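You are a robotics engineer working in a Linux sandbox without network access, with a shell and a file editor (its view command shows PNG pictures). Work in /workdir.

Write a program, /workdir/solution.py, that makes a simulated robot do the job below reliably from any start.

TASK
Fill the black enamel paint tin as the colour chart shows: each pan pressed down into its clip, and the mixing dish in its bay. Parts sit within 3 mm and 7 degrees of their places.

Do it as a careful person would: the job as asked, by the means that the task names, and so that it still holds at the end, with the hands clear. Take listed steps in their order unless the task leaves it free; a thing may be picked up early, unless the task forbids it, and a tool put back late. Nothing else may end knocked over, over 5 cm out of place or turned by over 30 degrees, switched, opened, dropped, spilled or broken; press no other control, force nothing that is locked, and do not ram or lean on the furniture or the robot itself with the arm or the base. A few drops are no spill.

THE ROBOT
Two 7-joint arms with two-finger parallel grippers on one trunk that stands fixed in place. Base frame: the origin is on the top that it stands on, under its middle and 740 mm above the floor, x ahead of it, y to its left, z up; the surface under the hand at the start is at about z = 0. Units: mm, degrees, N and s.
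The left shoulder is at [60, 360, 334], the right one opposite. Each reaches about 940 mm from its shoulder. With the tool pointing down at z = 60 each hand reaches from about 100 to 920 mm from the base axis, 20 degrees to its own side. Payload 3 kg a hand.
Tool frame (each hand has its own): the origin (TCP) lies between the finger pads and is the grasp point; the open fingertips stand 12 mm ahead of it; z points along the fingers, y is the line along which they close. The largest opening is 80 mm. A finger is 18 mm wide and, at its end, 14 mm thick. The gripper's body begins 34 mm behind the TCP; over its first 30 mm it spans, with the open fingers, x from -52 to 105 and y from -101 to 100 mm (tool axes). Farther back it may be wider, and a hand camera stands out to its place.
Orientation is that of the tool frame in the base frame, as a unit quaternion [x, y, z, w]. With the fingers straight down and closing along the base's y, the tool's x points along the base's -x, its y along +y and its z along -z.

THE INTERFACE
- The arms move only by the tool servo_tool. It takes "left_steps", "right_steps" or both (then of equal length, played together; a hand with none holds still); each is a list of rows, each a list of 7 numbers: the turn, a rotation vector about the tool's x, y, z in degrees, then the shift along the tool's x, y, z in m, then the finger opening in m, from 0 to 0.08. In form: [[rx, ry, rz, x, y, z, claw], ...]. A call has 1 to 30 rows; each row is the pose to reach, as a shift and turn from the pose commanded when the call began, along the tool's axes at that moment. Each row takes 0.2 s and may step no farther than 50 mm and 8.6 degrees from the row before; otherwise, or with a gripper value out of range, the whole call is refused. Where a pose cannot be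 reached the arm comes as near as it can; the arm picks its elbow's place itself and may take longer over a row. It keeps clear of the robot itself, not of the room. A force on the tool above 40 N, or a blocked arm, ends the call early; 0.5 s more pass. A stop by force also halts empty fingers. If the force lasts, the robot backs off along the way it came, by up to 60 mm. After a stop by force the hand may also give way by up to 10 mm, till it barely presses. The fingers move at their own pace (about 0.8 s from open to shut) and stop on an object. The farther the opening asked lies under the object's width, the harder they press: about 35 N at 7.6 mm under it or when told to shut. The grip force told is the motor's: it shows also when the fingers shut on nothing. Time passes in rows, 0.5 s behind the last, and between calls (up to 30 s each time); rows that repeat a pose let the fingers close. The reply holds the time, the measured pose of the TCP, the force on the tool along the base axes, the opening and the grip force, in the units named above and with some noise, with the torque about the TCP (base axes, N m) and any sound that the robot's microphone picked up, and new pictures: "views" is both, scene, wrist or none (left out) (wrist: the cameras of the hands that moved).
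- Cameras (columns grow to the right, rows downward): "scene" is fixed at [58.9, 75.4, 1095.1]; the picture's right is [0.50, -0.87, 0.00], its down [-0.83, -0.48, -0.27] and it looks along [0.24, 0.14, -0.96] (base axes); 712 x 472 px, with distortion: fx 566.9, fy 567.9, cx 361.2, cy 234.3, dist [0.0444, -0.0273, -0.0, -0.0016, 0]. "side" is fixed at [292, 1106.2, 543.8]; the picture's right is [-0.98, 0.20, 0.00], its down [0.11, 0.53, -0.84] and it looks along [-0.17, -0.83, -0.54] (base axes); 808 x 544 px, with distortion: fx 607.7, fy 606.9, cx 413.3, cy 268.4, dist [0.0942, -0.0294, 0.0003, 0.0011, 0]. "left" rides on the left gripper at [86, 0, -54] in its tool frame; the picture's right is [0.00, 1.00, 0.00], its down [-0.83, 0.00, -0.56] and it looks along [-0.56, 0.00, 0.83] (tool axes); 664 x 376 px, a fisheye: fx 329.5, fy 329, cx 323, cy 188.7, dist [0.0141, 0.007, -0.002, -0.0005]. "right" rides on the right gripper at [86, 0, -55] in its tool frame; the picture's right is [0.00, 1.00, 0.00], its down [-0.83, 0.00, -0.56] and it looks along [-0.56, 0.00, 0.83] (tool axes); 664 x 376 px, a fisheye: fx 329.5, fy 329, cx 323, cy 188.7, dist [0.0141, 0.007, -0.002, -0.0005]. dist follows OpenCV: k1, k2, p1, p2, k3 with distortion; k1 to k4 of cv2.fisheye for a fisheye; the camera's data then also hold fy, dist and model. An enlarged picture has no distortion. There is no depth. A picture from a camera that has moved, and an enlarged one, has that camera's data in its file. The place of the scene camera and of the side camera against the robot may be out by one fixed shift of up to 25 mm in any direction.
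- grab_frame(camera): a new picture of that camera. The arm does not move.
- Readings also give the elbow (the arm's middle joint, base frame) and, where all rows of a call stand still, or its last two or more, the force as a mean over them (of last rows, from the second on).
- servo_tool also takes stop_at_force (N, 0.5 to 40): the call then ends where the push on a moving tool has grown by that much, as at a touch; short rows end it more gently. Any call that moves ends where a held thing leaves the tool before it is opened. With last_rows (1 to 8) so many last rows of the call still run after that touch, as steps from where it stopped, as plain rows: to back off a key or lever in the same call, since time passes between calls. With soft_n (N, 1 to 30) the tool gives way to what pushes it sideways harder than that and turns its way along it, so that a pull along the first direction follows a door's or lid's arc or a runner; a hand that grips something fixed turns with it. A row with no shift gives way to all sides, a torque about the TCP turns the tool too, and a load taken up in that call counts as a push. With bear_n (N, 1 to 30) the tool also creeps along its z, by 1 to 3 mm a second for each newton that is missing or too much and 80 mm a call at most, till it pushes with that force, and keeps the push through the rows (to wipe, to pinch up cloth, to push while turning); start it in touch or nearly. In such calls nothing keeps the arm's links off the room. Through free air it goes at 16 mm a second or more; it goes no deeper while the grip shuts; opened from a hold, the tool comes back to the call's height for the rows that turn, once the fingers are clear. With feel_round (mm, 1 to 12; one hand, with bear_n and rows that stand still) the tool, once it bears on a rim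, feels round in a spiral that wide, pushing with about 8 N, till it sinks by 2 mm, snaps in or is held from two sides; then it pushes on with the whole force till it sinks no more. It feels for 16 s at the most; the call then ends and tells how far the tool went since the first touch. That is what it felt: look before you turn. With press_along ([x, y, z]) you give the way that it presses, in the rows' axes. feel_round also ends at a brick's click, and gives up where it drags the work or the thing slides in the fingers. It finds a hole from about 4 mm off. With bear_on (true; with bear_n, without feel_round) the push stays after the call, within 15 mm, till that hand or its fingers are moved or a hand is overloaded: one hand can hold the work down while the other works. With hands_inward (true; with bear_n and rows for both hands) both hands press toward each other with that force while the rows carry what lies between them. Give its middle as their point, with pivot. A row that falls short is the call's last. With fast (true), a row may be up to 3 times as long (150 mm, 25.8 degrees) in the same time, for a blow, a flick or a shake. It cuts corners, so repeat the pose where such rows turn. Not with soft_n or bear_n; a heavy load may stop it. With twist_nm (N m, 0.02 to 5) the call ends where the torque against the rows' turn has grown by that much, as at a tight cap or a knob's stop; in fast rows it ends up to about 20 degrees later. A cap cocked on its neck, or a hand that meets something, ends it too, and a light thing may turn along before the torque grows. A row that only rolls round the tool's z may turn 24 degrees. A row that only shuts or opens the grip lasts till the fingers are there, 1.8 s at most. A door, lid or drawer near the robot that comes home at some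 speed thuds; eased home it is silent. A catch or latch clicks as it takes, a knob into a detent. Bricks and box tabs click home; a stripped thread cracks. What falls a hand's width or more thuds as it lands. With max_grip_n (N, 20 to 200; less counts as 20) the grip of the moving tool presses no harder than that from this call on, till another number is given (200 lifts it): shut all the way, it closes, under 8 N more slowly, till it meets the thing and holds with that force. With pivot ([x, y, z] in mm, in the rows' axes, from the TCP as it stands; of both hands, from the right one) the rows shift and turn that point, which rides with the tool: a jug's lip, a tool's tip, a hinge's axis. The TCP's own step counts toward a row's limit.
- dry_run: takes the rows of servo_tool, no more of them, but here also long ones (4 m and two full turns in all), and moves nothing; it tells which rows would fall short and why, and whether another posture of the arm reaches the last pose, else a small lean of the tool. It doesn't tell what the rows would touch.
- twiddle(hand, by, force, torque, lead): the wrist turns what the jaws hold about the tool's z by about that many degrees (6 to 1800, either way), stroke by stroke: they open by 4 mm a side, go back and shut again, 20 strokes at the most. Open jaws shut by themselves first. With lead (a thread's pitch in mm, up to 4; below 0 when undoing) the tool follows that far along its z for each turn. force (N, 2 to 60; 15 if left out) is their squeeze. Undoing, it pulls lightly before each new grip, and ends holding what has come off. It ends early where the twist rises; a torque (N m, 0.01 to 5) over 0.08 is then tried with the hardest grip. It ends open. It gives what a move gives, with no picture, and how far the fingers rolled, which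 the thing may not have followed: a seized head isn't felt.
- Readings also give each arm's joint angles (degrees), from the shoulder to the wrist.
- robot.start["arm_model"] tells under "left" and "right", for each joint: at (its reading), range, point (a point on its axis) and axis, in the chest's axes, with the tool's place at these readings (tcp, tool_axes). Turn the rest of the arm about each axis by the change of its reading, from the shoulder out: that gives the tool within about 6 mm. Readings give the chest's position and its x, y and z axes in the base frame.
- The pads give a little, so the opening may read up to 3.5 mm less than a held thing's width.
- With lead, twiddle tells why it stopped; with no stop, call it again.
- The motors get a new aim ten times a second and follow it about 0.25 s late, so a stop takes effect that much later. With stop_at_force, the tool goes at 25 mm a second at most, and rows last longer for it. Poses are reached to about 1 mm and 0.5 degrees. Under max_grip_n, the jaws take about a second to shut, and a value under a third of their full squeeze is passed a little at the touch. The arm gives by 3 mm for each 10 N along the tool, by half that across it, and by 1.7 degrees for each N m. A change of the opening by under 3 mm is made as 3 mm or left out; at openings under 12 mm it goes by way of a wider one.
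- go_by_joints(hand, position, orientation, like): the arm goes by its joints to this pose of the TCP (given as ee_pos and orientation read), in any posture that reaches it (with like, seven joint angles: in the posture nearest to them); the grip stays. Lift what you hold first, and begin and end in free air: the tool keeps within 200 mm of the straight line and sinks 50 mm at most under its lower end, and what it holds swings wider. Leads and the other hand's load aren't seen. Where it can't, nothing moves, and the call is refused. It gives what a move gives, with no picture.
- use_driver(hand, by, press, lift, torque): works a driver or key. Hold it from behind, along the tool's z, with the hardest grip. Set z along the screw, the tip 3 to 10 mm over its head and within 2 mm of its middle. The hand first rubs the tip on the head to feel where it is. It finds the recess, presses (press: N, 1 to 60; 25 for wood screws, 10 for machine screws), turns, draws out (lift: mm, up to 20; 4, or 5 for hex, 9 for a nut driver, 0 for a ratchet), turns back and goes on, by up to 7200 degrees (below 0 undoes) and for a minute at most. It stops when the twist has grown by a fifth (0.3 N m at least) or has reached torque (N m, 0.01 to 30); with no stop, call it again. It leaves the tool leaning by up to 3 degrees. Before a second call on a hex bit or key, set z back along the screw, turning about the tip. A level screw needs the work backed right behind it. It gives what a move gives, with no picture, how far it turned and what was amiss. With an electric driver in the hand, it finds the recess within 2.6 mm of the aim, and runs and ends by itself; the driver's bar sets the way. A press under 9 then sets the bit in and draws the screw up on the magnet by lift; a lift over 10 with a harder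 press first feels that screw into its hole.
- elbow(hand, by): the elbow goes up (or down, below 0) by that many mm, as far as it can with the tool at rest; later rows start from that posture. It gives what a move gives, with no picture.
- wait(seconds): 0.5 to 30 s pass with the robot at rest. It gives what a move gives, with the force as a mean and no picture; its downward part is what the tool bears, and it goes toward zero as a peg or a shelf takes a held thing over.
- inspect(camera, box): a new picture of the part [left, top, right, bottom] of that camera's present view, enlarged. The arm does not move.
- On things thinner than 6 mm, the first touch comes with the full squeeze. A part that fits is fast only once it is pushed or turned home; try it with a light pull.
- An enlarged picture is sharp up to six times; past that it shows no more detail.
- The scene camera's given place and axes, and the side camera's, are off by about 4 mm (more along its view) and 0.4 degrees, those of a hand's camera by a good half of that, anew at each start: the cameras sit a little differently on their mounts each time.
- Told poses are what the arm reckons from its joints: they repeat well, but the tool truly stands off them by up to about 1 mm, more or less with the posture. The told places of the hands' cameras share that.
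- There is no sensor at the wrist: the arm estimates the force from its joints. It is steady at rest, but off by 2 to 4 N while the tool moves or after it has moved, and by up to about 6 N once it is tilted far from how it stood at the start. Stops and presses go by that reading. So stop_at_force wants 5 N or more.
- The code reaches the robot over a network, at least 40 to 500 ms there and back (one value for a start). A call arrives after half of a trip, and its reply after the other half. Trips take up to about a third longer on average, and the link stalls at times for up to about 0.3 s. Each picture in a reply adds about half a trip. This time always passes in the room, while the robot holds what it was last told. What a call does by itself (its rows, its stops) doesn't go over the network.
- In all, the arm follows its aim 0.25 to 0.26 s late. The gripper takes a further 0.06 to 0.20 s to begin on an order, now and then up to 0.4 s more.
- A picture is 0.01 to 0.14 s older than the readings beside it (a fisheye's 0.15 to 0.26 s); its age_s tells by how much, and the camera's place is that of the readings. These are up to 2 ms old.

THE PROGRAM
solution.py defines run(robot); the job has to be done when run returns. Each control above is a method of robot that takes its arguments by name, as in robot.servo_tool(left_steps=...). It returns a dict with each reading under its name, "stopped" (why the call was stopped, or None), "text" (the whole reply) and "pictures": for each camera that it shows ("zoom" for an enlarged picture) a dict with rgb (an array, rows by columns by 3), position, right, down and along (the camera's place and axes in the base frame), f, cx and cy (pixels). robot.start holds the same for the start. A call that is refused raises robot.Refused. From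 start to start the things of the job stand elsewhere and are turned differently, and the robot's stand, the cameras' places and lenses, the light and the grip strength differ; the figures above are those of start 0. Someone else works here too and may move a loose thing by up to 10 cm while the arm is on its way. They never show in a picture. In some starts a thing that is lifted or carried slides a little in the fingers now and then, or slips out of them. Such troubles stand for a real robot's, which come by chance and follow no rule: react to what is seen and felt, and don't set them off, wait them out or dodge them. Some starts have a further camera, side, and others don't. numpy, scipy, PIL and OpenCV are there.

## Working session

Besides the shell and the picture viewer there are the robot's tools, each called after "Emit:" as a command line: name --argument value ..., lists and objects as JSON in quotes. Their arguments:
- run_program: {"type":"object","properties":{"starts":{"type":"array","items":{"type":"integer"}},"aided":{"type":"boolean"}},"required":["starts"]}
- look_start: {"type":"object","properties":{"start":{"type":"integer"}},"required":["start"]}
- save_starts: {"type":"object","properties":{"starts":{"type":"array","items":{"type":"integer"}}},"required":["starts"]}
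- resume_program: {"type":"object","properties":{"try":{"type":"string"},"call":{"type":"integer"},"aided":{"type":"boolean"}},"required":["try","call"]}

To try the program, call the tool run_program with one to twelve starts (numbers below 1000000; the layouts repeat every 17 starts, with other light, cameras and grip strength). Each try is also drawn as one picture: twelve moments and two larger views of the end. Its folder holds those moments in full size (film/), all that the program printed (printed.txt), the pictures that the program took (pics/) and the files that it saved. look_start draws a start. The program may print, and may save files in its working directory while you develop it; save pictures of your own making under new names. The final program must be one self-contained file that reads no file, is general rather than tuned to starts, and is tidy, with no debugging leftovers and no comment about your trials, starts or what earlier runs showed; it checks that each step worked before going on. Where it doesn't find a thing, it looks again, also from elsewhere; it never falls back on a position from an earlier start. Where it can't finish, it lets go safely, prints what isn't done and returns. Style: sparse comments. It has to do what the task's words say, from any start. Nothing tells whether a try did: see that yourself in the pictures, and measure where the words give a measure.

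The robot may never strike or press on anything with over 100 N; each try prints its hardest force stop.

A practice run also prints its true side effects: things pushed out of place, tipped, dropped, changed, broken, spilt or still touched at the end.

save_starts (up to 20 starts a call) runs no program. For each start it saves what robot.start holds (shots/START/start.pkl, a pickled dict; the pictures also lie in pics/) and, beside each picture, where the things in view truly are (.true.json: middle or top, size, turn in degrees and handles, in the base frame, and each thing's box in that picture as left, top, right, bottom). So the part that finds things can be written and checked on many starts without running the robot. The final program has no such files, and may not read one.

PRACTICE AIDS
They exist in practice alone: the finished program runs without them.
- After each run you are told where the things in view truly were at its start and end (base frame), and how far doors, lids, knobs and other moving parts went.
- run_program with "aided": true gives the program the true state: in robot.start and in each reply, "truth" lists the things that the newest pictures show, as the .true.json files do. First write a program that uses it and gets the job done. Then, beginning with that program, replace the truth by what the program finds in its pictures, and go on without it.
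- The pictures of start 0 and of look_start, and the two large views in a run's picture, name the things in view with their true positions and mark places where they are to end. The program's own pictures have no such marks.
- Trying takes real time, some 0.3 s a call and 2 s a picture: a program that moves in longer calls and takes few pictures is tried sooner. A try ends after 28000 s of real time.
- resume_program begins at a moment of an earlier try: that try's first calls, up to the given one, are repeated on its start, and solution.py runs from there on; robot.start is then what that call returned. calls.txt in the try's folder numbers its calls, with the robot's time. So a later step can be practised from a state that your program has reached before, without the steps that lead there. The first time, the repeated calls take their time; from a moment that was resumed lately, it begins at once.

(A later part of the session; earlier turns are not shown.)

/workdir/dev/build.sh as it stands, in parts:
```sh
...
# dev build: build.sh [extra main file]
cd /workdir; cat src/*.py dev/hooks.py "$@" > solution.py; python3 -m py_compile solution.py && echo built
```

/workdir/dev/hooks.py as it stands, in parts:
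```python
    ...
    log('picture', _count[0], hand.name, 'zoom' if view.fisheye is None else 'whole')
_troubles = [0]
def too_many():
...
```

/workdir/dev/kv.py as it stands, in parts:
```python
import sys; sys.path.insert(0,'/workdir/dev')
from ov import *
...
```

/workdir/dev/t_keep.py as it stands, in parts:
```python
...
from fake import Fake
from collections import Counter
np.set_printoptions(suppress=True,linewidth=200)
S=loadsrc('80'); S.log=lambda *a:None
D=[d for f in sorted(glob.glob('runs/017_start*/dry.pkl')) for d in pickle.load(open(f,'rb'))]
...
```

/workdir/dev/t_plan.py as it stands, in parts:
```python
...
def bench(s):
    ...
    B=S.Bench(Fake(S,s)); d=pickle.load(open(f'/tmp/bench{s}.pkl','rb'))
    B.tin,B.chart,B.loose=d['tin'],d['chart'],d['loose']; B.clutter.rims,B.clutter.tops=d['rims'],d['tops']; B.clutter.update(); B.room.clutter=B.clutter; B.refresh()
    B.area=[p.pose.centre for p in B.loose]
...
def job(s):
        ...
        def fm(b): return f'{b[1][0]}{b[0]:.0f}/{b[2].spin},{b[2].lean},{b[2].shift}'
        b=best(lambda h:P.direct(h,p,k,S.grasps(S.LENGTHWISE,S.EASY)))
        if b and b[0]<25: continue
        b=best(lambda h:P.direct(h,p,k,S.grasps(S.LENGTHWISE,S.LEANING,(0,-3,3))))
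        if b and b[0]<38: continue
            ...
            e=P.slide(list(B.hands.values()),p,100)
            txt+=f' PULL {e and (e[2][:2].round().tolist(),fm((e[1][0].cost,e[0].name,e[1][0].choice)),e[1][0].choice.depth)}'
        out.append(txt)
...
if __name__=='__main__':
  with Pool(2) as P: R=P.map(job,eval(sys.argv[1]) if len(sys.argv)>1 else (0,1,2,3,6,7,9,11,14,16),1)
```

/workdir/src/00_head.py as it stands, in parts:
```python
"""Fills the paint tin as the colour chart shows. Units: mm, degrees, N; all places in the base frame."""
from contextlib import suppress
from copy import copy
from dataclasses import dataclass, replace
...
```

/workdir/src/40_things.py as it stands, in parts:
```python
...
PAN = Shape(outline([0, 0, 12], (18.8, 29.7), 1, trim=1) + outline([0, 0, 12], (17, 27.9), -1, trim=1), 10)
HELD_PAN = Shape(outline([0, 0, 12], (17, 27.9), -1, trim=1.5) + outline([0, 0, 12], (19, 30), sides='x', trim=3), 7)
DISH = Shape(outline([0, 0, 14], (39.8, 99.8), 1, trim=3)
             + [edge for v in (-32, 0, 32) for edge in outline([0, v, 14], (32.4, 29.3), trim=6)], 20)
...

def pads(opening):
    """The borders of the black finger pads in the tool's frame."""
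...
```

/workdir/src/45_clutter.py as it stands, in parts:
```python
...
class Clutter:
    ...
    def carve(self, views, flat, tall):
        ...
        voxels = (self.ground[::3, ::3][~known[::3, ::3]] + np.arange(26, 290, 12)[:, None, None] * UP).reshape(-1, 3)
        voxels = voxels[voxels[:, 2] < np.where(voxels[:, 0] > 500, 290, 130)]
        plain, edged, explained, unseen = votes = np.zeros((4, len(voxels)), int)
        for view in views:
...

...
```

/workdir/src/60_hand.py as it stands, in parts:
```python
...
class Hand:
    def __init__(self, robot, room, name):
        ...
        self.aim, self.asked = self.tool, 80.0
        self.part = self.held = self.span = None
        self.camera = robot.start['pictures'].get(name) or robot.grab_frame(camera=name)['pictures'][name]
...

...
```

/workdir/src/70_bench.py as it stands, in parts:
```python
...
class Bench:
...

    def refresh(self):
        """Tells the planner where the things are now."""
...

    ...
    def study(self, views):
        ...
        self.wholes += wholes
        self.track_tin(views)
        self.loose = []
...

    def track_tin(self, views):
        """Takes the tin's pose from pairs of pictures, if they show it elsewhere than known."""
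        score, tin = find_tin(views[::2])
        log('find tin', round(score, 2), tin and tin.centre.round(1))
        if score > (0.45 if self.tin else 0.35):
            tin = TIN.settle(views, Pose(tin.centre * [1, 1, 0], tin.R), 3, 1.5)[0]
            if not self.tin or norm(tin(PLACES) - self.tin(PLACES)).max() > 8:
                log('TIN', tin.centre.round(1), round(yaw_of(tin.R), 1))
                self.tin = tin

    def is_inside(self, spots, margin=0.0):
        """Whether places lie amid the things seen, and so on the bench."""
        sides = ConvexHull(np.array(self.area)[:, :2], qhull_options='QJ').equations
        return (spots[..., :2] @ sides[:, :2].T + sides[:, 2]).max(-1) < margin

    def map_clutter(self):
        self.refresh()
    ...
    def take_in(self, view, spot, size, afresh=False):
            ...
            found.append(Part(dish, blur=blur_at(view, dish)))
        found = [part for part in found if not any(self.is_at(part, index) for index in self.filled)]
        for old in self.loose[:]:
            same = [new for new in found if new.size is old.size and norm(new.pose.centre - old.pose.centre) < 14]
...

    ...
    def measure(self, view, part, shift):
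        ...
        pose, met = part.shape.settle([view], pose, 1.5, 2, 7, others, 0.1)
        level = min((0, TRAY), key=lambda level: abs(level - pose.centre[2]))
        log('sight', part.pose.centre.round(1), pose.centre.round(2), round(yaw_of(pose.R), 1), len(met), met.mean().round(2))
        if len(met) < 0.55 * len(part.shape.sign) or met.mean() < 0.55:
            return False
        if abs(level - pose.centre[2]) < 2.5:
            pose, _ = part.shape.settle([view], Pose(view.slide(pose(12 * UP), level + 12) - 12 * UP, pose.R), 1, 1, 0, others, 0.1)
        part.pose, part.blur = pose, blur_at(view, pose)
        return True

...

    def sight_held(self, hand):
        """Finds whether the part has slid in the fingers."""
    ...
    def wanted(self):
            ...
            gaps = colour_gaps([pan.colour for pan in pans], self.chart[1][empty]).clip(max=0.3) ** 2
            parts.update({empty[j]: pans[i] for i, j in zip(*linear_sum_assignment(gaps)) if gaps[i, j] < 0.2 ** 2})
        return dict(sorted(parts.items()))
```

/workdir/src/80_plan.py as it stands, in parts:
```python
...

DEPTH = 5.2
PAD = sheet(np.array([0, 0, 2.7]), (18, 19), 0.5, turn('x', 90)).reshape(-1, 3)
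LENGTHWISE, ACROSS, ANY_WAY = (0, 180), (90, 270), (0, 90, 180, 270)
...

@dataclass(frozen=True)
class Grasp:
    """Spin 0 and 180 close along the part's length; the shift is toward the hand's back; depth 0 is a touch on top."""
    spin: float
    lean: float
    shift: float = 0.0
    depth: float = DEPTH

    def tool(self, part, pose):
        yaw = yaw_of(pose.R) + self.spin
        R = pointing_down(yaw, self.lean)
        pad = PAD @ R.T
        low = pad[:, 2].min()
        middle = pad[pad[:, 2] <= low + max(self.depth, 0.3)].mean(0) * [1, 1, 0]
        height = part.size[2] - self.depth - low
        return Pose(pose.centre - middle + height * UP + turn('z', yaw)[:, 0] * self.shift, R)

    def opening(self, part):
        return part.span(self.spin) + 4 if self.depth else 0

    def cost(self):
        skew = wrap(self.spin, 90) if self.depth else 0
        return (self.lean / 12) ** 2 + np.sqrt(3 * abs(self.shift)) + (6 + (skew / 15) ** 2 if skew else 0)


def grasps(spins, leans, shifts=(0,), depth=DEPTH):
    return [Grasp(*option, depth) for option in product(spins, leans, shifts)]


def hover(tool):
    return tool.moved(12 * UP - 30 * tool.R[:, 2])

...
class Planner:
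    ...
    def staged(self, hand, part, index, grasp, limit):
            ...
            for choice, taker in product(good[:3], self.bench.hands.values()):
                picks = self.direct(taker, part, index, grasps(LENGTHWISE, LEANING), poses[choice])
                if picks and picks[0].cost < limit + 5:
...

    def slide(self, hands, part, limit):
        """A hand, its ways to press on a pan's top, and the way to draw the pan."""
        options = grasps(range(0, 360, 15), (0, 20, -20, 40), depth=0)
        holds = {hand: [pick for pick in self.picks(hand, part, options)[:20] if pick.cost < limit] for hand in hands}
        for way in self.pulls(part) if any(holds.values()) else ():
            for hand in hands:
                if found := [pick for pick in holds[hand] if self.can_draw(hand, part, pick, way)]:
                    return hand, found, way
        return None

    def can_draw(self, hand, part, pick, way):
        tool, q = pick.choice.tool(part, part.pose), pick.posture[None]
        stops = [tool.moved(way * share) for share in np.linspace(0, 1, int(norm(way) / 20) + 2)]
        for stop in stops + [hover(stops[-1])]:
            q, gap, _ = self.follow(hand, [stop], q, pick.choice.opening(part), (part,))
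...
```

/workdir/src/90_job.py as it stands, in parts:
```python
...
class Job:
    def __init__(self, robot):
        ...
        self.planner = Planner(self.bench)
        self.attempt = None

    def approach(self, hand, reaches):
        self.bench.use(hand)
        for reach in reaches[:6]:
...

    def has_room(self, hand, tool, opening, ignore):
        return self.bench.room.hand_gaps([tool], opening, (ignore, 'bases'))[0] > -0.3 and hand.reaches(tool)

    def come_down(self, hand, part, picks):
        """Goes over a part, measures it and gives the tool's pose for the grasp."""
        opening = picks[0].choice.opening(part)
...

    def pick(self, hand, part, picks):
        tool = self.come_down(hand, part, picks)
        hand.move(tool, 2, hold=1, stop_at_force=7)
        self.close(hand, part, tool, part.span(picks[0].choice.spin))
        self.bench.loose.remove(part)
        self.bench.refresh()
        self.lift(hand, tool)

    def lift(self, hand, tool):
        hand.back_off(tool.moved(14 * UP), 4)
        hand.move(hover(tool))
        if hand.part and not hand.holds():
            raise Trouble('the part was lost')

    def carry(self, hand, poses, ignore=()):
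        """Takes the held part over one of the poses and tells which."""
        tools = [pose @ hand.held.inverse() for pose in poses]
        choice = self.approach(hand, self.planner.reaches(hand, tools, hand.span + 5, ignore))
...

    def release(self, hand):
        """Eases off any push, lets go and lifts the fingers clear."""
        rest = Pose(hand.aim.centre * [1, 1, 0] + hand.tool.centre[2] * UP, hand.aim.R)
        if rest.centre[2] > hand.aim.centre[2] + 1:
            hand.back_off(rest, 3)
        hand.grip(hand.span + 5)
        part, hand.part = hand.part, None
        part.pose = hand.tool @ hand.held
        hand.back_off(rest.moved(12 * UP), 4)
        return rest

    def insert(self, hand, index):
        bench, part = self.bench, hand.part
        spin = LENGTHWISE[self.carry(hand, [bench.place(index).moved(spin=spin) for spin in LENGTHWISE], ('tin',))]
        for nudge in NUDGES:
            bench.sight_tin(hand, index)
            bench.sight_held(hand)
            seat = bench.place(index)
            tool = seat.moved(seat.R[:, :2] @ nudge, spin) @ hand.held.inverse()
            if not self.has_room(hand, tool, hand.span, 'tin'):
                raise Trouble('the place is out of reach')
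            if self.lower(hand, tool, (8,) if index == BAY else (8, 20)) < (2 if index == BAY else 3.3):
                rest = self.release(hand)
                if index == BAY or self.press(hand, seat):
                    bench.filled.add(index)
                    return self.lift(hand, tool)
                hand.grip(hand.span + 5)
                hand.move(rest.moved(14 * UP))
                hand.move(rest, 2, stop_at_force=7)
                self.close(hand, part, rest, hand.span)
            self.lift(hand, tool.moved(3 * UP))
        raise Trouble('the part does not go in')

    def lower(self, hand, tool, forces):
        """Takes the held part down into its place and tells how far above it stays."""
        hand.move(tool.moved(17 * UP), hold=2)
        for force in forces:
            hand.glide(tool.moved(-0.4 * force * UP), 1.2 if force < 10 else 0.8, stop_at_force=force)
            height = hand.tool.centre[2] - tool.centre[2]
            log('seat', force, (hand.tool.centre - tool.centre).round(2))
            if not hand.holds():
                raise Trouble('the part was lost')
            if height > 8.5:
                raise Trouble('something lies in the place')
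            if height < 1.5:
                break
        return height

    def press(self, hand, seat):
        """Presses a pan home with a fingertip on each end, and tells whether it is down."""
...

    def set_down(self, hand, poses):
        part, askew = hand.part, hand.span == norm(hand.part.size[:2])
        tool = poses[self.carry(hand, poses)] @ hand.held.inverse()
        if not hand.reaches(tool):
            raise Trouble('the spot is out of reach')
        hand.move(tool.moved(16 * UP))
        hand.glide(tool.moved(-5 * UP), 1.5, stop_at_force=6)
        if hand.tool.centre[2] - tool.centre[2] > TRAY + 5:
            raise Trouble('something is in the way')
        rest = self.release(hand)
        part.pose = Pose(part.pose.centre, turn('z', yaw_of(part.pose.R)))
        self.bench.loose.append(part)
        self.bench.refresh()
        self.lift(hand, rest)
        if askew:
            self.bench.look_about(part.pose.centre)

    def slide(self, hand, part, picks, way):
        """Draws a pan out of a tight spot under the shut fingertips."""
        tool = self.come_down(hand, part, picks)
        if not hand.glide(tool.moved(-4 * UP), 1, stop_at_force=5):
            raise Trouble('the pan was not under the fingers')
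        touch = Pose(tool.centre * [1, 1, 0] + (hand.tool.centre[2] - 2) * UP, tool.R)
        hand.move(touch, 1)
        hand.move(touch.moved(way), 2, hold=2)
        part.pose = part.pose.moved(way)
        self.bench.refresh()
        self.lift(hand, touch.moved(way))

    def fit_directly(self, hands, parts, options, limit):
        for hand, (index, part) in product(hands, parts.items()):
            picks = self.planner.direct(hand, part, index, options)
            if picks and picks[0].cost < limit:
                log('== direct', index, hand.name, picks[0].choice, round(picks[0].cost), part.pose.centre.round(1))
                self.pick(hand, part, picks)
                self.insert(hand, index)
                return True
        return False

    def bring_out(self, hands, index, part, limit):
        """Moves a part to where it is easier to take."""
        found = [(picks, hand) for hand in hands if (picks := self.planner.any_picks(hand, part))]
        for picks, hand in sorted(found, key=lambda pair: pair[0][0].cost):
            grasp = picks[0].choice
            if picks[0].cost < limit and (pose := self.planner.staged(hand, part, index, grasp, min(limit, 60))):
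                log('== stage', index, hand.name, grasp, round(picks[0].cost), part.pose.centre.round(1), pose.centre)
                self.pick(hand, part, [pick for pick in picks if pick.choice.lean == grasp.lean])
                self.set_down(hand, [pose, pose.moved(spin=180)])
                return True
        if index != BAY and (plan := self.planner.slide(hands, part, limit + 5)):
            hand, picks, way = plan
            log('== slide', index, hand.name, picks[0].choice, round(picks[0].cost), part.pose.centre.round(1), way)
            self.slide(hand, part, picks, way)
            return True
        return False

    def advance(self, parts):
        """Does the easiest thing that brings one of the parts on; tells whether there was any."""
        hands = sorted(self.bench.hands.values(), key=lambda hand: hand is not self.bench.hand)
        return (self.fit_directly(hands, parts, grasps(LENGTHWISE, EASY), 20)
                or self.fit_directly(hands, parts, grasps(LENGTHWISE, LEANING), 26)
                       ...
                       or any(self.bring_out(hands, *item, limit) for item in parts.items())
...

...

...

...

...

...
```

```bash
cd /workdir && python3 - <<'E'
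import sys; sys.path.insert(0,'/workdir/dev')
from ed import *
# clutter: the robot's own stand is known
sub('45_clutter.py','''        voxels = voxels[voxels[:, 2] < np.where(voxels[:, 0] > 500, 290, 130)]
''','''        on_stand = (voxels[:, 0] < 25) & (np.abs(voxels[:, 1]) < 470)
        voxels = voxels[(voxels[:, 2] < np.where(voxels[:, 0] > 500, 290, 130)) & ~on_stand]
''')
# things
sub('40_things.py','''HELD_PAN = Shape(outline([0, 0, 12], (17, 27.9), -1, trim=1.5) + outline([0, 0, 12], (19, 30), sides='x', trim=3), 7)
''','')
sub('40_things.py','''def pads(opening):''','''def skin(view, pose, size):
    """The slopes of brightness over a block's top and its wall toward +x, as a unit vector."""
    run = np.arange(0.5 - size[2], size[0] - 0.3, 0.2)
    path = np.c_[size[0] / 2 - run.clip(0), 0 * run, size[2] + run.clip(max=0)]
    points = pose(path[:, None] + np.arange(-size[1] / 2, size[1] / 2, 0.2)[:, None] * [0, 1, 0])
    light = cv2.GaussianBlur(np.log(view.sample(points).sum(2) + 30.0), (0, 0), 1.5)
    slopes = np.tanh(np.array(np.gradient(light)) / 0.02).ravel()
    return slopes / (norm(slopes) + 1e-9)


def pads(opening):''')
sub('60_hand.py','self.part = self.held = self.span = None','self.part = self.held = self.span = self.skin = None')
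# bench
fn('70_bench.py','track_tin','''
    def track_tin(self, views):
        """Takes the tin's pose from pairs of pictures, if they clearly show it elsewhere than known."""
        score, tin = find_tin(views[::2])
        log('find tin', round(score, 2), tin and tin.centre.round(1))
        if score < 0.35:
            return
        tin, met = TIN.settle(views, Pose(tin.centre * [1, 1, 0], tin.R), 3, 1.5)
        if self.tin:
            old = TIN.settle(views, self.tin, 3, 1.5)[1]
            log('   old', len(old), old.mean().round(2), 'new', len(met), met.mean().round(2))
            if len(old) < 40 or met.mean() < old.mean() + 0.12:
                return
        log('TIN', tin.centre.round(1), round(yaw_of(tin.R), 1))
        self.tin = tin
''')
sub('70_bench.py','''        found = [part for part in found if not any(self.is_at(part, index) for index in self.filled)]
''','''        for part in filter(self.in_tin, found):
            top = part.size[2] * UP
            part.pose = Pose(view.slide(part.pose(top), 22) - top, part.pose.R)
        found = [part for part in found if not any(self.is_at(part, index, 7) for index in self.filled)]
''')
sub('70_bench.py','''        level = min((0, TRAY), key=lambda level: abs(level - pose.centre[2]))
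''','''        levels = (PLATE + 0.5, 10.5, 12.5, 20) if self.in_tin(part) else (0, TRAY)
        level = min(levels, key=lambda level: abs(level - pose.centre[2] - 0.5))
''')
sub('70_bench.py','''        if abs(level - pose.centre[2]) < 2.5:
            pose, _ = part.shape.settle([view], Pose(view.slide(pose(12 * UP), level + 12) - 12 * UP, pose.R), 1, 1, 0, others, 0.1)
''','''        if abs(level - pose.centre[2]) < 2.5 or self.in_tin(part):
            pose = Pose(view.slide(pose(12 * UP), level + 12) - 12 * UP, pose.R)
            pose, _ = part.shape.settle([view], pose, 1, 1, 0, others, 0.1)
''')
fn('70_bench.py','sight_held','''
    def held_skins(self, hand, sags):
        """How the held part looks now, taking it to hang lower by each of the amounts."""
        pose, size = hand.tool @ hand.held, hand.part.size
        view = hand.picture(sheet(pose(6 * UP), size[:2] + 25, 5, pose.R))
        quarter = max(range(4), key=lambda k: pose.moved(spin=90 * k).R[:, 0] @ hand.tool.R[:, 0])
        between = (size[quarter % 2], hand.span - 1.5, size[2])
        return np.array([skin(view, pose.moved(-sag * UP, 90 * quarter), between) for sag in sags])

    def sight_held(self, hand):
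        """Finds how far the part has slid down in the fingers; gives that and how like its old self it looks."""
        sags = np.r_[0, np.arange(-3, 6, 0.25)]
        likeness = self.held_skins(hand, sags) @ hand.skin
        best = likeness.argmax() if likeness.max() > likeness[0] + 0.08 else 0
        log('held', sags[likeness.argmax()], likeness.max().round(2), likeness[0].round(2), 'SLID' * int(abs(sags[best]) > 0.6))
        hand.held = hand.tool.inverse() @ (hand.tool @ hand.held).moved(-sags[best] * UP)
        return sags[best], likeness[best]
''')
fn('70_bench.py','search','''
    def search(self, near):
        """Looks over the bench, from a place outward, till no part is lacking."""
        spots = [(norm(near[:2] - spot), spot, name) for name in SPOTS for spot in SPOTS[name]]
        for _, spot, name in sorted(spots):
            if self.lacking():
                self.look_about(self.aside(spot, 50), self.hands[name])
        self.map_clutter()
''')
fn('70_bench.py','is_at','''
    def in_tin(self, part):
        return bool(self.tin) and (np.abs(self.tin.local(part.pose.centre)[:2]) < (131, 62)).all()

    def is_at(self, part, index, slack):
        """Whether this is the part for a place and lies there."""
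        place = self.place(index)
        if (part.colour is None) != (index == BAY) or norm(place.local(part.pose.centre)[:2]) > slack:
            return False
        straight = abs(wrap(yaw_of(part.pose.R) - yaw_of(place.R), 180)) < 3 * slack
        return straight and (index == BAY or colour_gaps([part.colour], self.chart[1][[index]])[0, 0] < 0.27)
''')
sub('70_bench.py','''            parts.update({empty[j]: pans[i] for i, j in zip(*linear_sum_assignment(gaps)) if gaps[i, j] < 0.2 ** 2})
''','''            pairs = linear_sum_assignment(gaps + [[0.01 * self.in_tin(pan)] for pan in pans])
            parts.update({empty[j]: pans[i] for i, j in zip(*pairs) if gaps[i, j] < 0.2 ** 2})
''')

# planner
sub('80_plan.py','DEPTH = 5.2\n','''DEPTH, SHALLOW = 5.2, 3.0
# A part held by its sides has to be let go this far above its place, as the fingers then meet the tin's rim.
DROP = 4.5
''')
sub('80_plan.py','''def grasps(spins''','''@dataclass(frozen=True)
class Rake:
    """The lower finger of the wide open, rolled hand stands behind a pan, to push it along a heading."""
    heading: float
    skew: float
    lean: float
    roll: float
    shift: float = 0.0

    def tool(self, part, pose):
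        side, way = np.sign(self.roll), turn('z', self.heading)[:, 0]
        yaw = self.heading + self.skew + 90 * side
        R = pointing_down(yaw, self.lean, self.roll)
        pad = (PAD + [0, 40 * side, 0]) @ R.T
        behind = np.abs(way @ pose.R) @ part.size / 2 + 5
        tip = pose.centre - way * behind + 6.5 * UP + turn('z', yaw)[:, 0] * self.shift
        return Pose(tip - pad[pad[:, 2] < pad[:, 2].min() + 0.3].mean(0), R)

    def opening(self, part):
        return 80

    def cost(self):
        return 8 + (self.lean / 15) ** 2 + (self.skew / 15) ** 2


def rakes(way):
    heading = np.degrees(np.arctan2(way[1], way[0]))
    return [Rake(heading, *option) for option in product(range(-45, 46, 15), (0, 30, 45, 50), (-20, -12, 12, 20))]


def grasps(spins''')
fn('80_plan.py','direct','''
    def direct(self, hand, part, index, leans, shifts=(0,), pose=None):
        """Picks after which the same grasp can put the part in its place: by its ends, if there is room for that."""
        place, options = self.bench.place(index), grasps(LENGTHWISE, leans, shifts)
        tools = [grasp.tool(part, place) for grasp in grasps(LENGTHWISE, LEANING)]
        if self.room.hand_gaps(tools, part.span(0) + 5, ('tin',)).max() < 1.5:
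            place, options = place.moved(DROP * UP), grasps(ACROSS, leans, shifts, SHALLOW)
        picks = self.picks(hand, part, options, pose)
        if not picks:
            return []
        ends = self.reaches(hand, [grasp.tool(part, place) for grasp in options], options[0].opening(part) + 1, ('tin',))
        costs = {(options[end.choice].lean, options[end.choice].shift): end.cost for end in ends[::-1]}
        return by_cost(Reach(pick.cost + costs[key], pick.choice, pick.posture) for pick in picks
                       if (key := (pick.choice.lean, pick.choice.shift)) in costs)
''')
sub('80_plan.py',"self.direct(taker, part, index, grasps(LENGTHWISE, LEANING), poses[choice])","self.direct(taker, part, index, LEANING, pose=poses[choice])")
fn('80_plan.py','slide','''
    def slide(self, hands, part, limit):
        """A hand, its ways to press on a pan's top or to stand behind it, and the way to move the pan."""
        presses = {hand: self.picks(hand, part, grasps(range(0, 360, 15), (0, 20, -20, 40), depth=0)) for hand in hands}
        for way in self.pulls(part):
            for hand in hands:
                picks = by_cost(presses[hand][:20] + self.picks(hand, part, rakes(way))[:20])
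                if found := [pick for pick in picks if pick.cost < limit and self.can_draw(hand, part, pick, way)]:
                    return hand, found, way
        return None
''')
sub('80_plan.py',"        stops = [tool.moved(way * share) for share in np.linspace(0, 1, int(norm(way) / 20) + 2)]\n","        stops = [tool.moved(way * share) for share in np.linspace(0, 1 + 5 / norm(way), int(norm(way) / 10) + 2)]\n")

# job
sub('00_head.py','from contextlib import suppress\n','from collections import Counter\nfrom contextlib import suppress\n')
sub('90_job.py','''        self.attempt = None

    def approach''','''        self.attempt = None
        self.tries, self.jammed = Counter(), set()

    def approach''')
fn('90_job.py','has_room','''
    def has_room(self, hand, tool, opening, ignore):
        gaps = self.bench.room.hand_gaps([tool, tool.moved(12 * UP)], opening, (ignore,))
        return gaps.min() > -0.3 and hand.reaches(tool)
''')
fn('90_job.py','close','')
fn('90_job.py','pick','''
    def pick(self, hand, part, picks):
        tool, span = self.come_down(hand, part, picks), part.span(picks[0].choice.spin)
        hand.move(tool, 2, hold=1, stop_at_force=7)
        log('there', (hand.tool.centre - tool.centre).round(2))
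        if norm(hand.tool.centre - tool.centre) > 1.5:
            raise Trouble('the hand did not get to the part')
        hand.grip(max(span - 8, 0) if span < norm(part.size[:2]) else 10)
        if not hand.holds() or hand.width > span + 1.5:
            hand.grip(span + 4)
            raise Trouble('the fingers did not close on the part')
        hand.part, hand.held, hand.span = part, tool.inverse() @ part.pose, span
        hand.skin = self.bench.held_skins(hand, [0])[0]
        self.bench.loose.remove(part)
        self.bench.refresh()
        self.lift(hand, tool)
''')
fn('90_job.py','release','''
    def release(self, hand):
        """Eases off any push, lets go and lifts the fingers clear."""
        rest = Pose(hand.aim.centre * [1, 1, 0] + hand.tool.centre[2] * UP, hand.aim.R)
        if rest.centre[2] > hand.aim.centre[2] + 1:
            hand.back_off(rest, 3)
        hand.grip(hand.span + 5)
        part, hand.part, pose = hand.part, None, hand.tool @ hand.held
        part.pose = Pose(pose.centre, turn('z', yaw_of(pose.R)))
        self.bench.loose.append(part)
        self.bench.refresh()
        hand.back_off(rest.moved(12 * UP), 4)
        return rest
''')
fn('90_job.py','insert','''
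    def insert(self, hand, index):
        bench, part = self.bench, hand.part
        across, slid = hand.span == part.size[0], False
        poses = [bench.place(index).moved(DROP * across * UP, spin) for spin in LENGTHWISE]
        spin = LENGTHWISE[self.carry(hand, poses, ('tin',))]
        for count, nudge in enumerate(NUDGES):
            sag, likeness = bench.sight_held(hand)
            slid |= abs(sag) > 0.6
            if count and likeness < 0.6:
                break
            bench.sight_tin(hand, index)
            seat = bench.place(index)
            tool = seat.moved(seat.R[:, :2] @ nudge, spin) @ hand.held.inverse()
            if not self.has_room(hand, tool.moved(DROP * across * UP), hand.span, 'tin'):
                raise Trouble('the place is out of reach')
            height = self.lower(hand, tool, (8,) if across or index == BAY else (8, 26))
            if height < (DROP + 0.7 if across else 2 if index == BAY else 3.3):
                rest = self.release(hand)
                if slid or across or not -1.2 < height < 0.6:
                    self.press(hand, part, index, 0 if across else 16)
                bench.fill(index, part)
                return self.lift(hand, tool.moved((rest.centre[2] - tool.centre[2]) * UP))
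            self.lift(hand, tool.moved(3 * UP))
        raise Trouble('the part does not go in')
''')
fn('90_job.py','lower','''
    def lower(self, hand, tool, forces):
        """Takes the held part down into its place, pushes it home and tells how far above it stays."""
        hand.move(tool.moved(17 * UP), hold=2)
        for force in forces:
            hand.glide(tool.moved(-0.45 * force * UP), 1.2 if force < 10 else 0.8, stop_at_force=force)
            height = hand.tool.centre[2] - tool.centre[2]
            log('seat', force, (hand.tool.centre - tool.centre).round(2))
            if not hand.holds():
                raise Trouble('the part was lost')
            if height > 8.5:
                raise Trouble('something lies in the place')
            if height > 4.6:
                break
        return height
''')
fn('90_job.py','press','''
    def press(self, hand, part, index, opening):
        """Presses a part home with the fingertips, and feels whether it is down."""
        self.jammed.add(index)
        hand.grip(opening)
        if hand.holds():
            hand.grip(45)
            raise Trouble('the part stands up between the fingers')
        pad = PAD @ hand.aim.R.T
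        tip = pad[pad[:, 2] < pad[:, 2].min() + 0.6].mean(0)
        touch = Pose(self.bench.place(index)(part.size[2] * UP) - [*tip[:2], pad[:, 2].min()], hand.aim.R)
        hand.move(touch.moved(7 * UP), 4)
        for force in (12,) if index == BAY else (24, 33):
            hand.glide(touch.moved(-0.5 * force * UP), 0.8, stop_at_force=force)
            height = hand.tool.centre[2] - touch.centre[2]
            log('press', force, (hand.tool.centre - touch.centre).round(2))
            if height < 0.75:
                break
        hand.back_off(touch.moved(7 * UP), 4)
        if not -2.5 < height < 0.75:
            raise Trouble('the part is not down in its place')
''')
fn('90_job.py','set_down','''
    def set_down(self, hand, poses):
        part, askew = hand.part, hand.span == norm(hand.part.size[:2])
        tool = poses[self.carry(hand, poses)] @ hand.held.inverse()
        if not hand.reaches(tool):
            raise Trouble('the spot is out of reach')
        hand.move(tool.moved(26 * UP))
        hand.glide(tool.moved(-5 * UP), 1.5, stop_at_force=6)
        if hand.tool.centre[2] - tool.centre[2] > TRAY + 4.5:
            raise Trouble('something is in the way')
        rest = self.release(hand)
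        part.pose.centre[2] = TRAY * (part.pose.centre[2] > TRAY - 1.5)
        self.lift(hand, rest)
        if askew:
            self.bench.look_about(part.pose.centre)
''')
fn('90_job.py','slide','''
    def slide(self, hand, part, picks, way):
        """Moves a pan out of a tight spot, under the shut fingertips or ahead of one finger."""
        tool, raking = self.come_down(hand, part, picks), isinstance(picks[0].choice, Rake)
        if raking:
            hand.move(tool, 2, stop_at_force=7)
            hand.glide(tool.moved(way * (1 + 5 / norm(way))), 3, stop_at_force=8)
            hand.back_off(hand.aim.moved(-2 * way / norm(way)))
        elif hand.glide(tool.moved(-4 * UP), 1, stop_at_force=5):
            hand.move(Pose(tool.centre * [1, 1, 0] + (hand.tool.centre[2] - 2) * UP, tool.R), 1)
            hand.move(hand.aim.moved(way), 2, hold=2)
        else:
            raise Trouble('the pan was not under the fingers')
        part.pose = part.pose.moved(way)
        self.bench.refresh()
        self.lift(hand, hand.aim)
        if raking:
            self.bench.look_about(part.pose.centre)

    def press_home(self, hands, index, part):
        """Finishes a part that already lies in its place."""
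        if index in self.jammed or not self.bench.is_at(part, index, 3):
            return False
        options = grasps(LENGTHWISE if index == BAY else ANY_WAY, LEANING, depth=0)
        opening, place = 16 * (index == BAY), self.bench.place(index)
        for hand in hands:
            if reaches := self.planner.reaches(hand, [grasp.tool(part, place) for grasp in options], opening, ('tin', part)):
                log('== press', index, hand.name)
                self.tries[index] += 1
                hand.grip(opening)
                tool = options[self.approach(hand, reaches)].tool(part, place)
                hand.move(tool.moved(14 * UP))
                self.press(hand, part, index, opening)
                self.bench.fill(index, part)
                self.lift(hand, tool)
                return True
        return False
''')
fn('90_job.py','fit_directly','''
    def fit_directly(self, hands, parts, limit, leans, shifts=(0,)):
        for hand, (index, part) in product(hands, parts.items()):
            picks = [] if self.bench.in_tin(part) else self.planner.direct(hand, part, index, leans, shifts)
            if picks and picks[0].cost < limit:
                log('== direct', index, hand.name, picks[0].choice, round(picks[0].cost), part.pose.centre.round(1))
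                self.tries[index] += 1
                self.jammed.discard(index)
                self.pick(hand, part, picks)
                self.insert(hand, index)
                return True
        return False
''')
fn('90_job.py','bring_out','''
    def bring_out(self, hands, index, part, limit):
        """Moves a part to where it is easier to take."""
        found = [(picks, hand) for hand in hands if (picks := self.planner.any_picks(hand, part))]
        for picks, hand in sorted(found, key=lambda pair: pair[0][0].cost):
            grasp = picks[0].choice
            if picks[0].cost < limit and (pose := self.planner.staged(hand, part, index, grasp, min(limit, 60))):
                log('== stage', index, hand.name, grasp, round(picks[0].cost), part.pose.centre.round(1), pose.centre)
                self.tries[index] += 1
                self.pick(hand, part, [pick for pick in picks if pick.choice.lean == grasp.lean])
                self.set_down(hand, [pose, pose.moved(spin=180)])
                return True
        if index == BAY or self.bench.in_tin(part) or any(picks[0].cost < 20 for picks, _ in found):
            return False
        if plan := self.planner.slide(hands, part, limit + 5):
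            hand, picks, way = plan
            log('== slide', index, hand.name, picks[0].choice, round(picks[0].cost), part.pose.centre.round(1), way)
            self.tries[index] += 1
            self.slide(hand, part, picks, way)
        return bool(plan)
''')
fn('90_job.py','advance','''
    def advance(self, parts):
        """Does the easiest thing that brings one of the parts on; tells whether there was any."""
        hands = sorted(self.bench.hands.values(), key=lambda hand: hand is not self.bench.hand)
        return (any(self.press_home(hands, *item) for item in parts.items())
                or self.fit_directly(hands, parts, 20, EASY) or self.fit_directly(hands, parts, 26, LEANING)
                or any(self.fit_directly(hands, parts, limit + 12, LEANING, (0, -3, 3))
                       or any(self.bring_out(hands, *item, limit) for item in parts.items())
                       for limit in (25, 45, 80, 130)))
''')
fn('90_job.py','recover','''
    def recover(self):
        """Lifts the hand, looks at where it was and puts down what it still holds."""
        bench, hand = self.bench, self.bench.hand
        spot, lost = hand.tool.centre, hand.part and not hand.holds()
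        if lost:
            hand.part = None
        if spot[2] < 48:
            hand.back_off(hand.tool.moved(14 * UP), 4)
            hand.glide(hover(hand.aim.moved(-6 * UP)))
        if bench.room.clutter:
            bench.look_about(spot)
        if lost:
            bench.search(spot)
        elif hand.part:
            landings = list(islice(self.planner.landings(hand.part, bench.aside(spot, 100)), 5))
            self.set_down(hand, [Pose(landing, turn('z', yaw)) for landing in landings for yaw in range(0, 360, 45)])
''')
fn('90_job.py','step','''
    def step(self):
        """Does the next thing: strays in the tin first, the dish last. Tells whether there was any."""
        bench, groups = self.bench, [{}, {}, {}]
        for index, part in bench.wanted().items() if bench.room.clutter else ():
            if self.tries[index] < 10:
                groups[0 if bench.in_tin(part) else 2 if index == BAY else 1][index] = part
        return any(self.advance(group) for group in groups if group)
''')
sub('90_job.py',"        bench.search()\n","        bench.search(bench.tin.centre)\n")
fn('90_job.py','work','''
    def work(self):
        """Goes on till the tin is seen to be right or nothing more helps; gives the places still in doubt."""
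        bench, idle, checks, troubles, troubled = self.bench, 0, 0, 0, False
        while troubles < 25:
            try:
                if troubled:
                    self.recover()
                    troubled = False
                if self.step():
                    continue
                if len(bench.filled) < len(PLACES) and idle < 4:
                    idle += 1
                    self.rethink(idle - 1)
                    continue
                faults, checks = bench.check(), checks + 1
                if not faults or checks > 2:
                    return faults
                bench.filled -= faults
                self.jammed -= faults
                bench.look_about(bench.tin.centre)
            except Trouble as trouble:
                log('TROUBLE', trouble)
                self.planner.failures += [self.attempt] * bool(self.attempt)
                self.attempt, troubled, troubles = None, True, troubles + 1
        return set()
''')
sub('70_bench.py','''    def refresh(self):''','''    def fill(self, index, part):
        self.filled.add(index)
        self.loose.remove(part)
        self.refresh()

    def refresh(self):''')
s=open('dev/hooks.py').read(); open('dev/hooks.py','w').write(s[:s.index('_troubles')])
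s=open('dev/t_plan.py').read()
s=s.replace("S.grasps(S.LENGTHWISE,S.EASY)","S.EASY").replace("S.grasps(S.LENGTHWISE,S.LEANING,(0,-3,3))","S.LEANING,(0,-3,3)")
s=s.replace("B.clutter.update();","G=B.clutter.ground; B.clutter.tops[(G[...,0]<25)&(abs(G[...,1])<470)]=0; B.clutter.update();")
s=s.replace("fm((e[1][0].cost,e[0].name,e[1][0].choice)),e[1][0].choice.depth)","e[0].name,round(e[1][0].cost),e[1][0].choice)").replace("(0,1,2,3,6,7,9,11,14,16)","range(17)")
open('dev/t_plan.py','w').write(s)
E
dev/build.sh; python3 dev/t_study2.py 016 "(15,)" | cut -c1-200; cp /tmp/bench15.pkl benches/; time python3 dev/t_plan.py
```

```text
built
15 29 ['find tin 0.57 [362.5 202.3   0.3]', 'TIN [359.6 199.2   0. ] 163.8'] 17 dish [array([ 375., -120.,    6.])] {}
0 12 sky[447.  97.]:None STAGE r19/300,0,0; black[ 268. -196.]:None STAGE l5/270,-20,0
1 15 cobalt[ 258. -268.]:None STAGE l4/270,-10,0; lime[177. 397.]:None STAGE r35/195,50,4 PULL ([13.0, -8.0], 'left', 38, Rake(heading=np.float64(-30.00000000000003), skew=-30, lean=50, roll=12, shift=0.0)); maroon[122.  52.]:None STAGE r6/90,-10,0
2 15 orange[ 76. 467.]:None STAGE l52/315,55,4 PULL None; forest[79. 35.]:r58/0,40,-3 STAGE r15/270,40,0; ochre[112. 236.]:None STAGE l26/90,50,0 PULL ([13.0, -8.0], 'right', 40, Rake(heading=np.float64(-30.00000000000003), skew=15, lean=45, roll=-12, shift=0.0)); white[ 256. -254.]:None STAGE l3/270,-10,0
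3 19 scarlet[ 314. -329.]:None STAGE l6/90,-20,0; lime[165. 444.]:None STAGE l36/240,50,0 PULL ([50.0, 0.0], 'left', 34, Grasp(spin=225, lean=40, shift=0, depth=0)); forest[ 294. -162.]:None STAGE l2/270,0,0; grey[190. 385.]:None STAGE l27/270,50,0 PULL ([8.0, -13.0], 'left', 29, Rake(heading=np.float64(-59.999999999999986), skew=-15, lean=50, roll=12, shift=0.0))
4 8 violet[ 368. -392.]:None STAGE l5/90,-20,0
5 10 rose[405. 590.]:None STAGE l4/270,-10,0
6 9 cobalt[ 361. -270.]:None STAGE l5/270,-20,0; white[ 443. -124.]:None STAGE l7/90,10,-4
7 10 forest[ 399. -334.]:None STAGE l3/90,0,0; maroon[ 170. -118.]:None STAGE l2/90,0,0; dish[ 273. -385.]:None STAGE l15/90,-20,-36 NOWHERE
8 16 rose[180. 508.]:None STAGE l30/270,50,0 PULL ([-13.0, 7.0], 'left', 17, Grasp(spin=345, lean=40, shift=0, depth=0)); lime[380. 552.]:None STAGE l4/90,10,0; ochre[ 74. 214.]:None STAGE r14/270,30,4; white[ 340. -226.]:None STAGE l2/90,0,0
9 9 
10 15 lemon[447. 468.]:None STAGE l2/270,10,0; rose[184. 603.]:None STAGE l10/270,30,0; black[ 256. -127.]:None STAGE l2/270,0,0
11 13 lemon[137. 433.]:None STAGE l46/255,55,4 PULL None; sky[ 295. -368.]:None STAGE r49/300,50,4 PULL None; maroon[ 450. -108.]:None STAGE r4/270,0,0
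13 10 
12 13 lemon[172. 356.]:None PULL None; forest[ 33. 231.]:None STAGE r15/0,-20,-4
15 11 lemon[122. 249.]:None STAGE r31/270,50,4 PULL ([-15.0, -26.0], 'right', 26, Rake(heading=np.float64(-120.00000000000001), skew=-15, lean=50, roll=12, shift=0.0))
14 25 lemon[163. 287.]:None STAGE r37/120,50,4 PULL None; grey[ 21. 696.]:None STAGE l14/90,-20,0
16 12 lemon[216. 338.]:None STAGE r7/90,-20,0; violet[ 409. -260.]:None STAGE l2/90,0,0; cobalt[ 350. -299.]:None STAGE r36/60,50,0 PULL ([8.0, 13.0], 'right', 26, Grasp(spin=15, lean=40, shift=0, depth=0))
real	1m52.082s
user	3m36.377s
sys	0m4.125s
```

```bash
cd /workdir && ls && wc -l src/*.py
```

```text
__pycache__
benches
dev
pics
runs
shots
solution.py
src
start0
v
   38 src/00_head.py
  160 src/10_body.py
  149 src/20_room.py
   58 src/30_camera.py
  120 src/35_shape.py
  178 src/40_things.py
   72 src/45_clutter.py
  157 src/60_hand.py
  284 src/70_bench.py
  208 src/80_plan.py
  325 src/90_job.py
 1749 total
```

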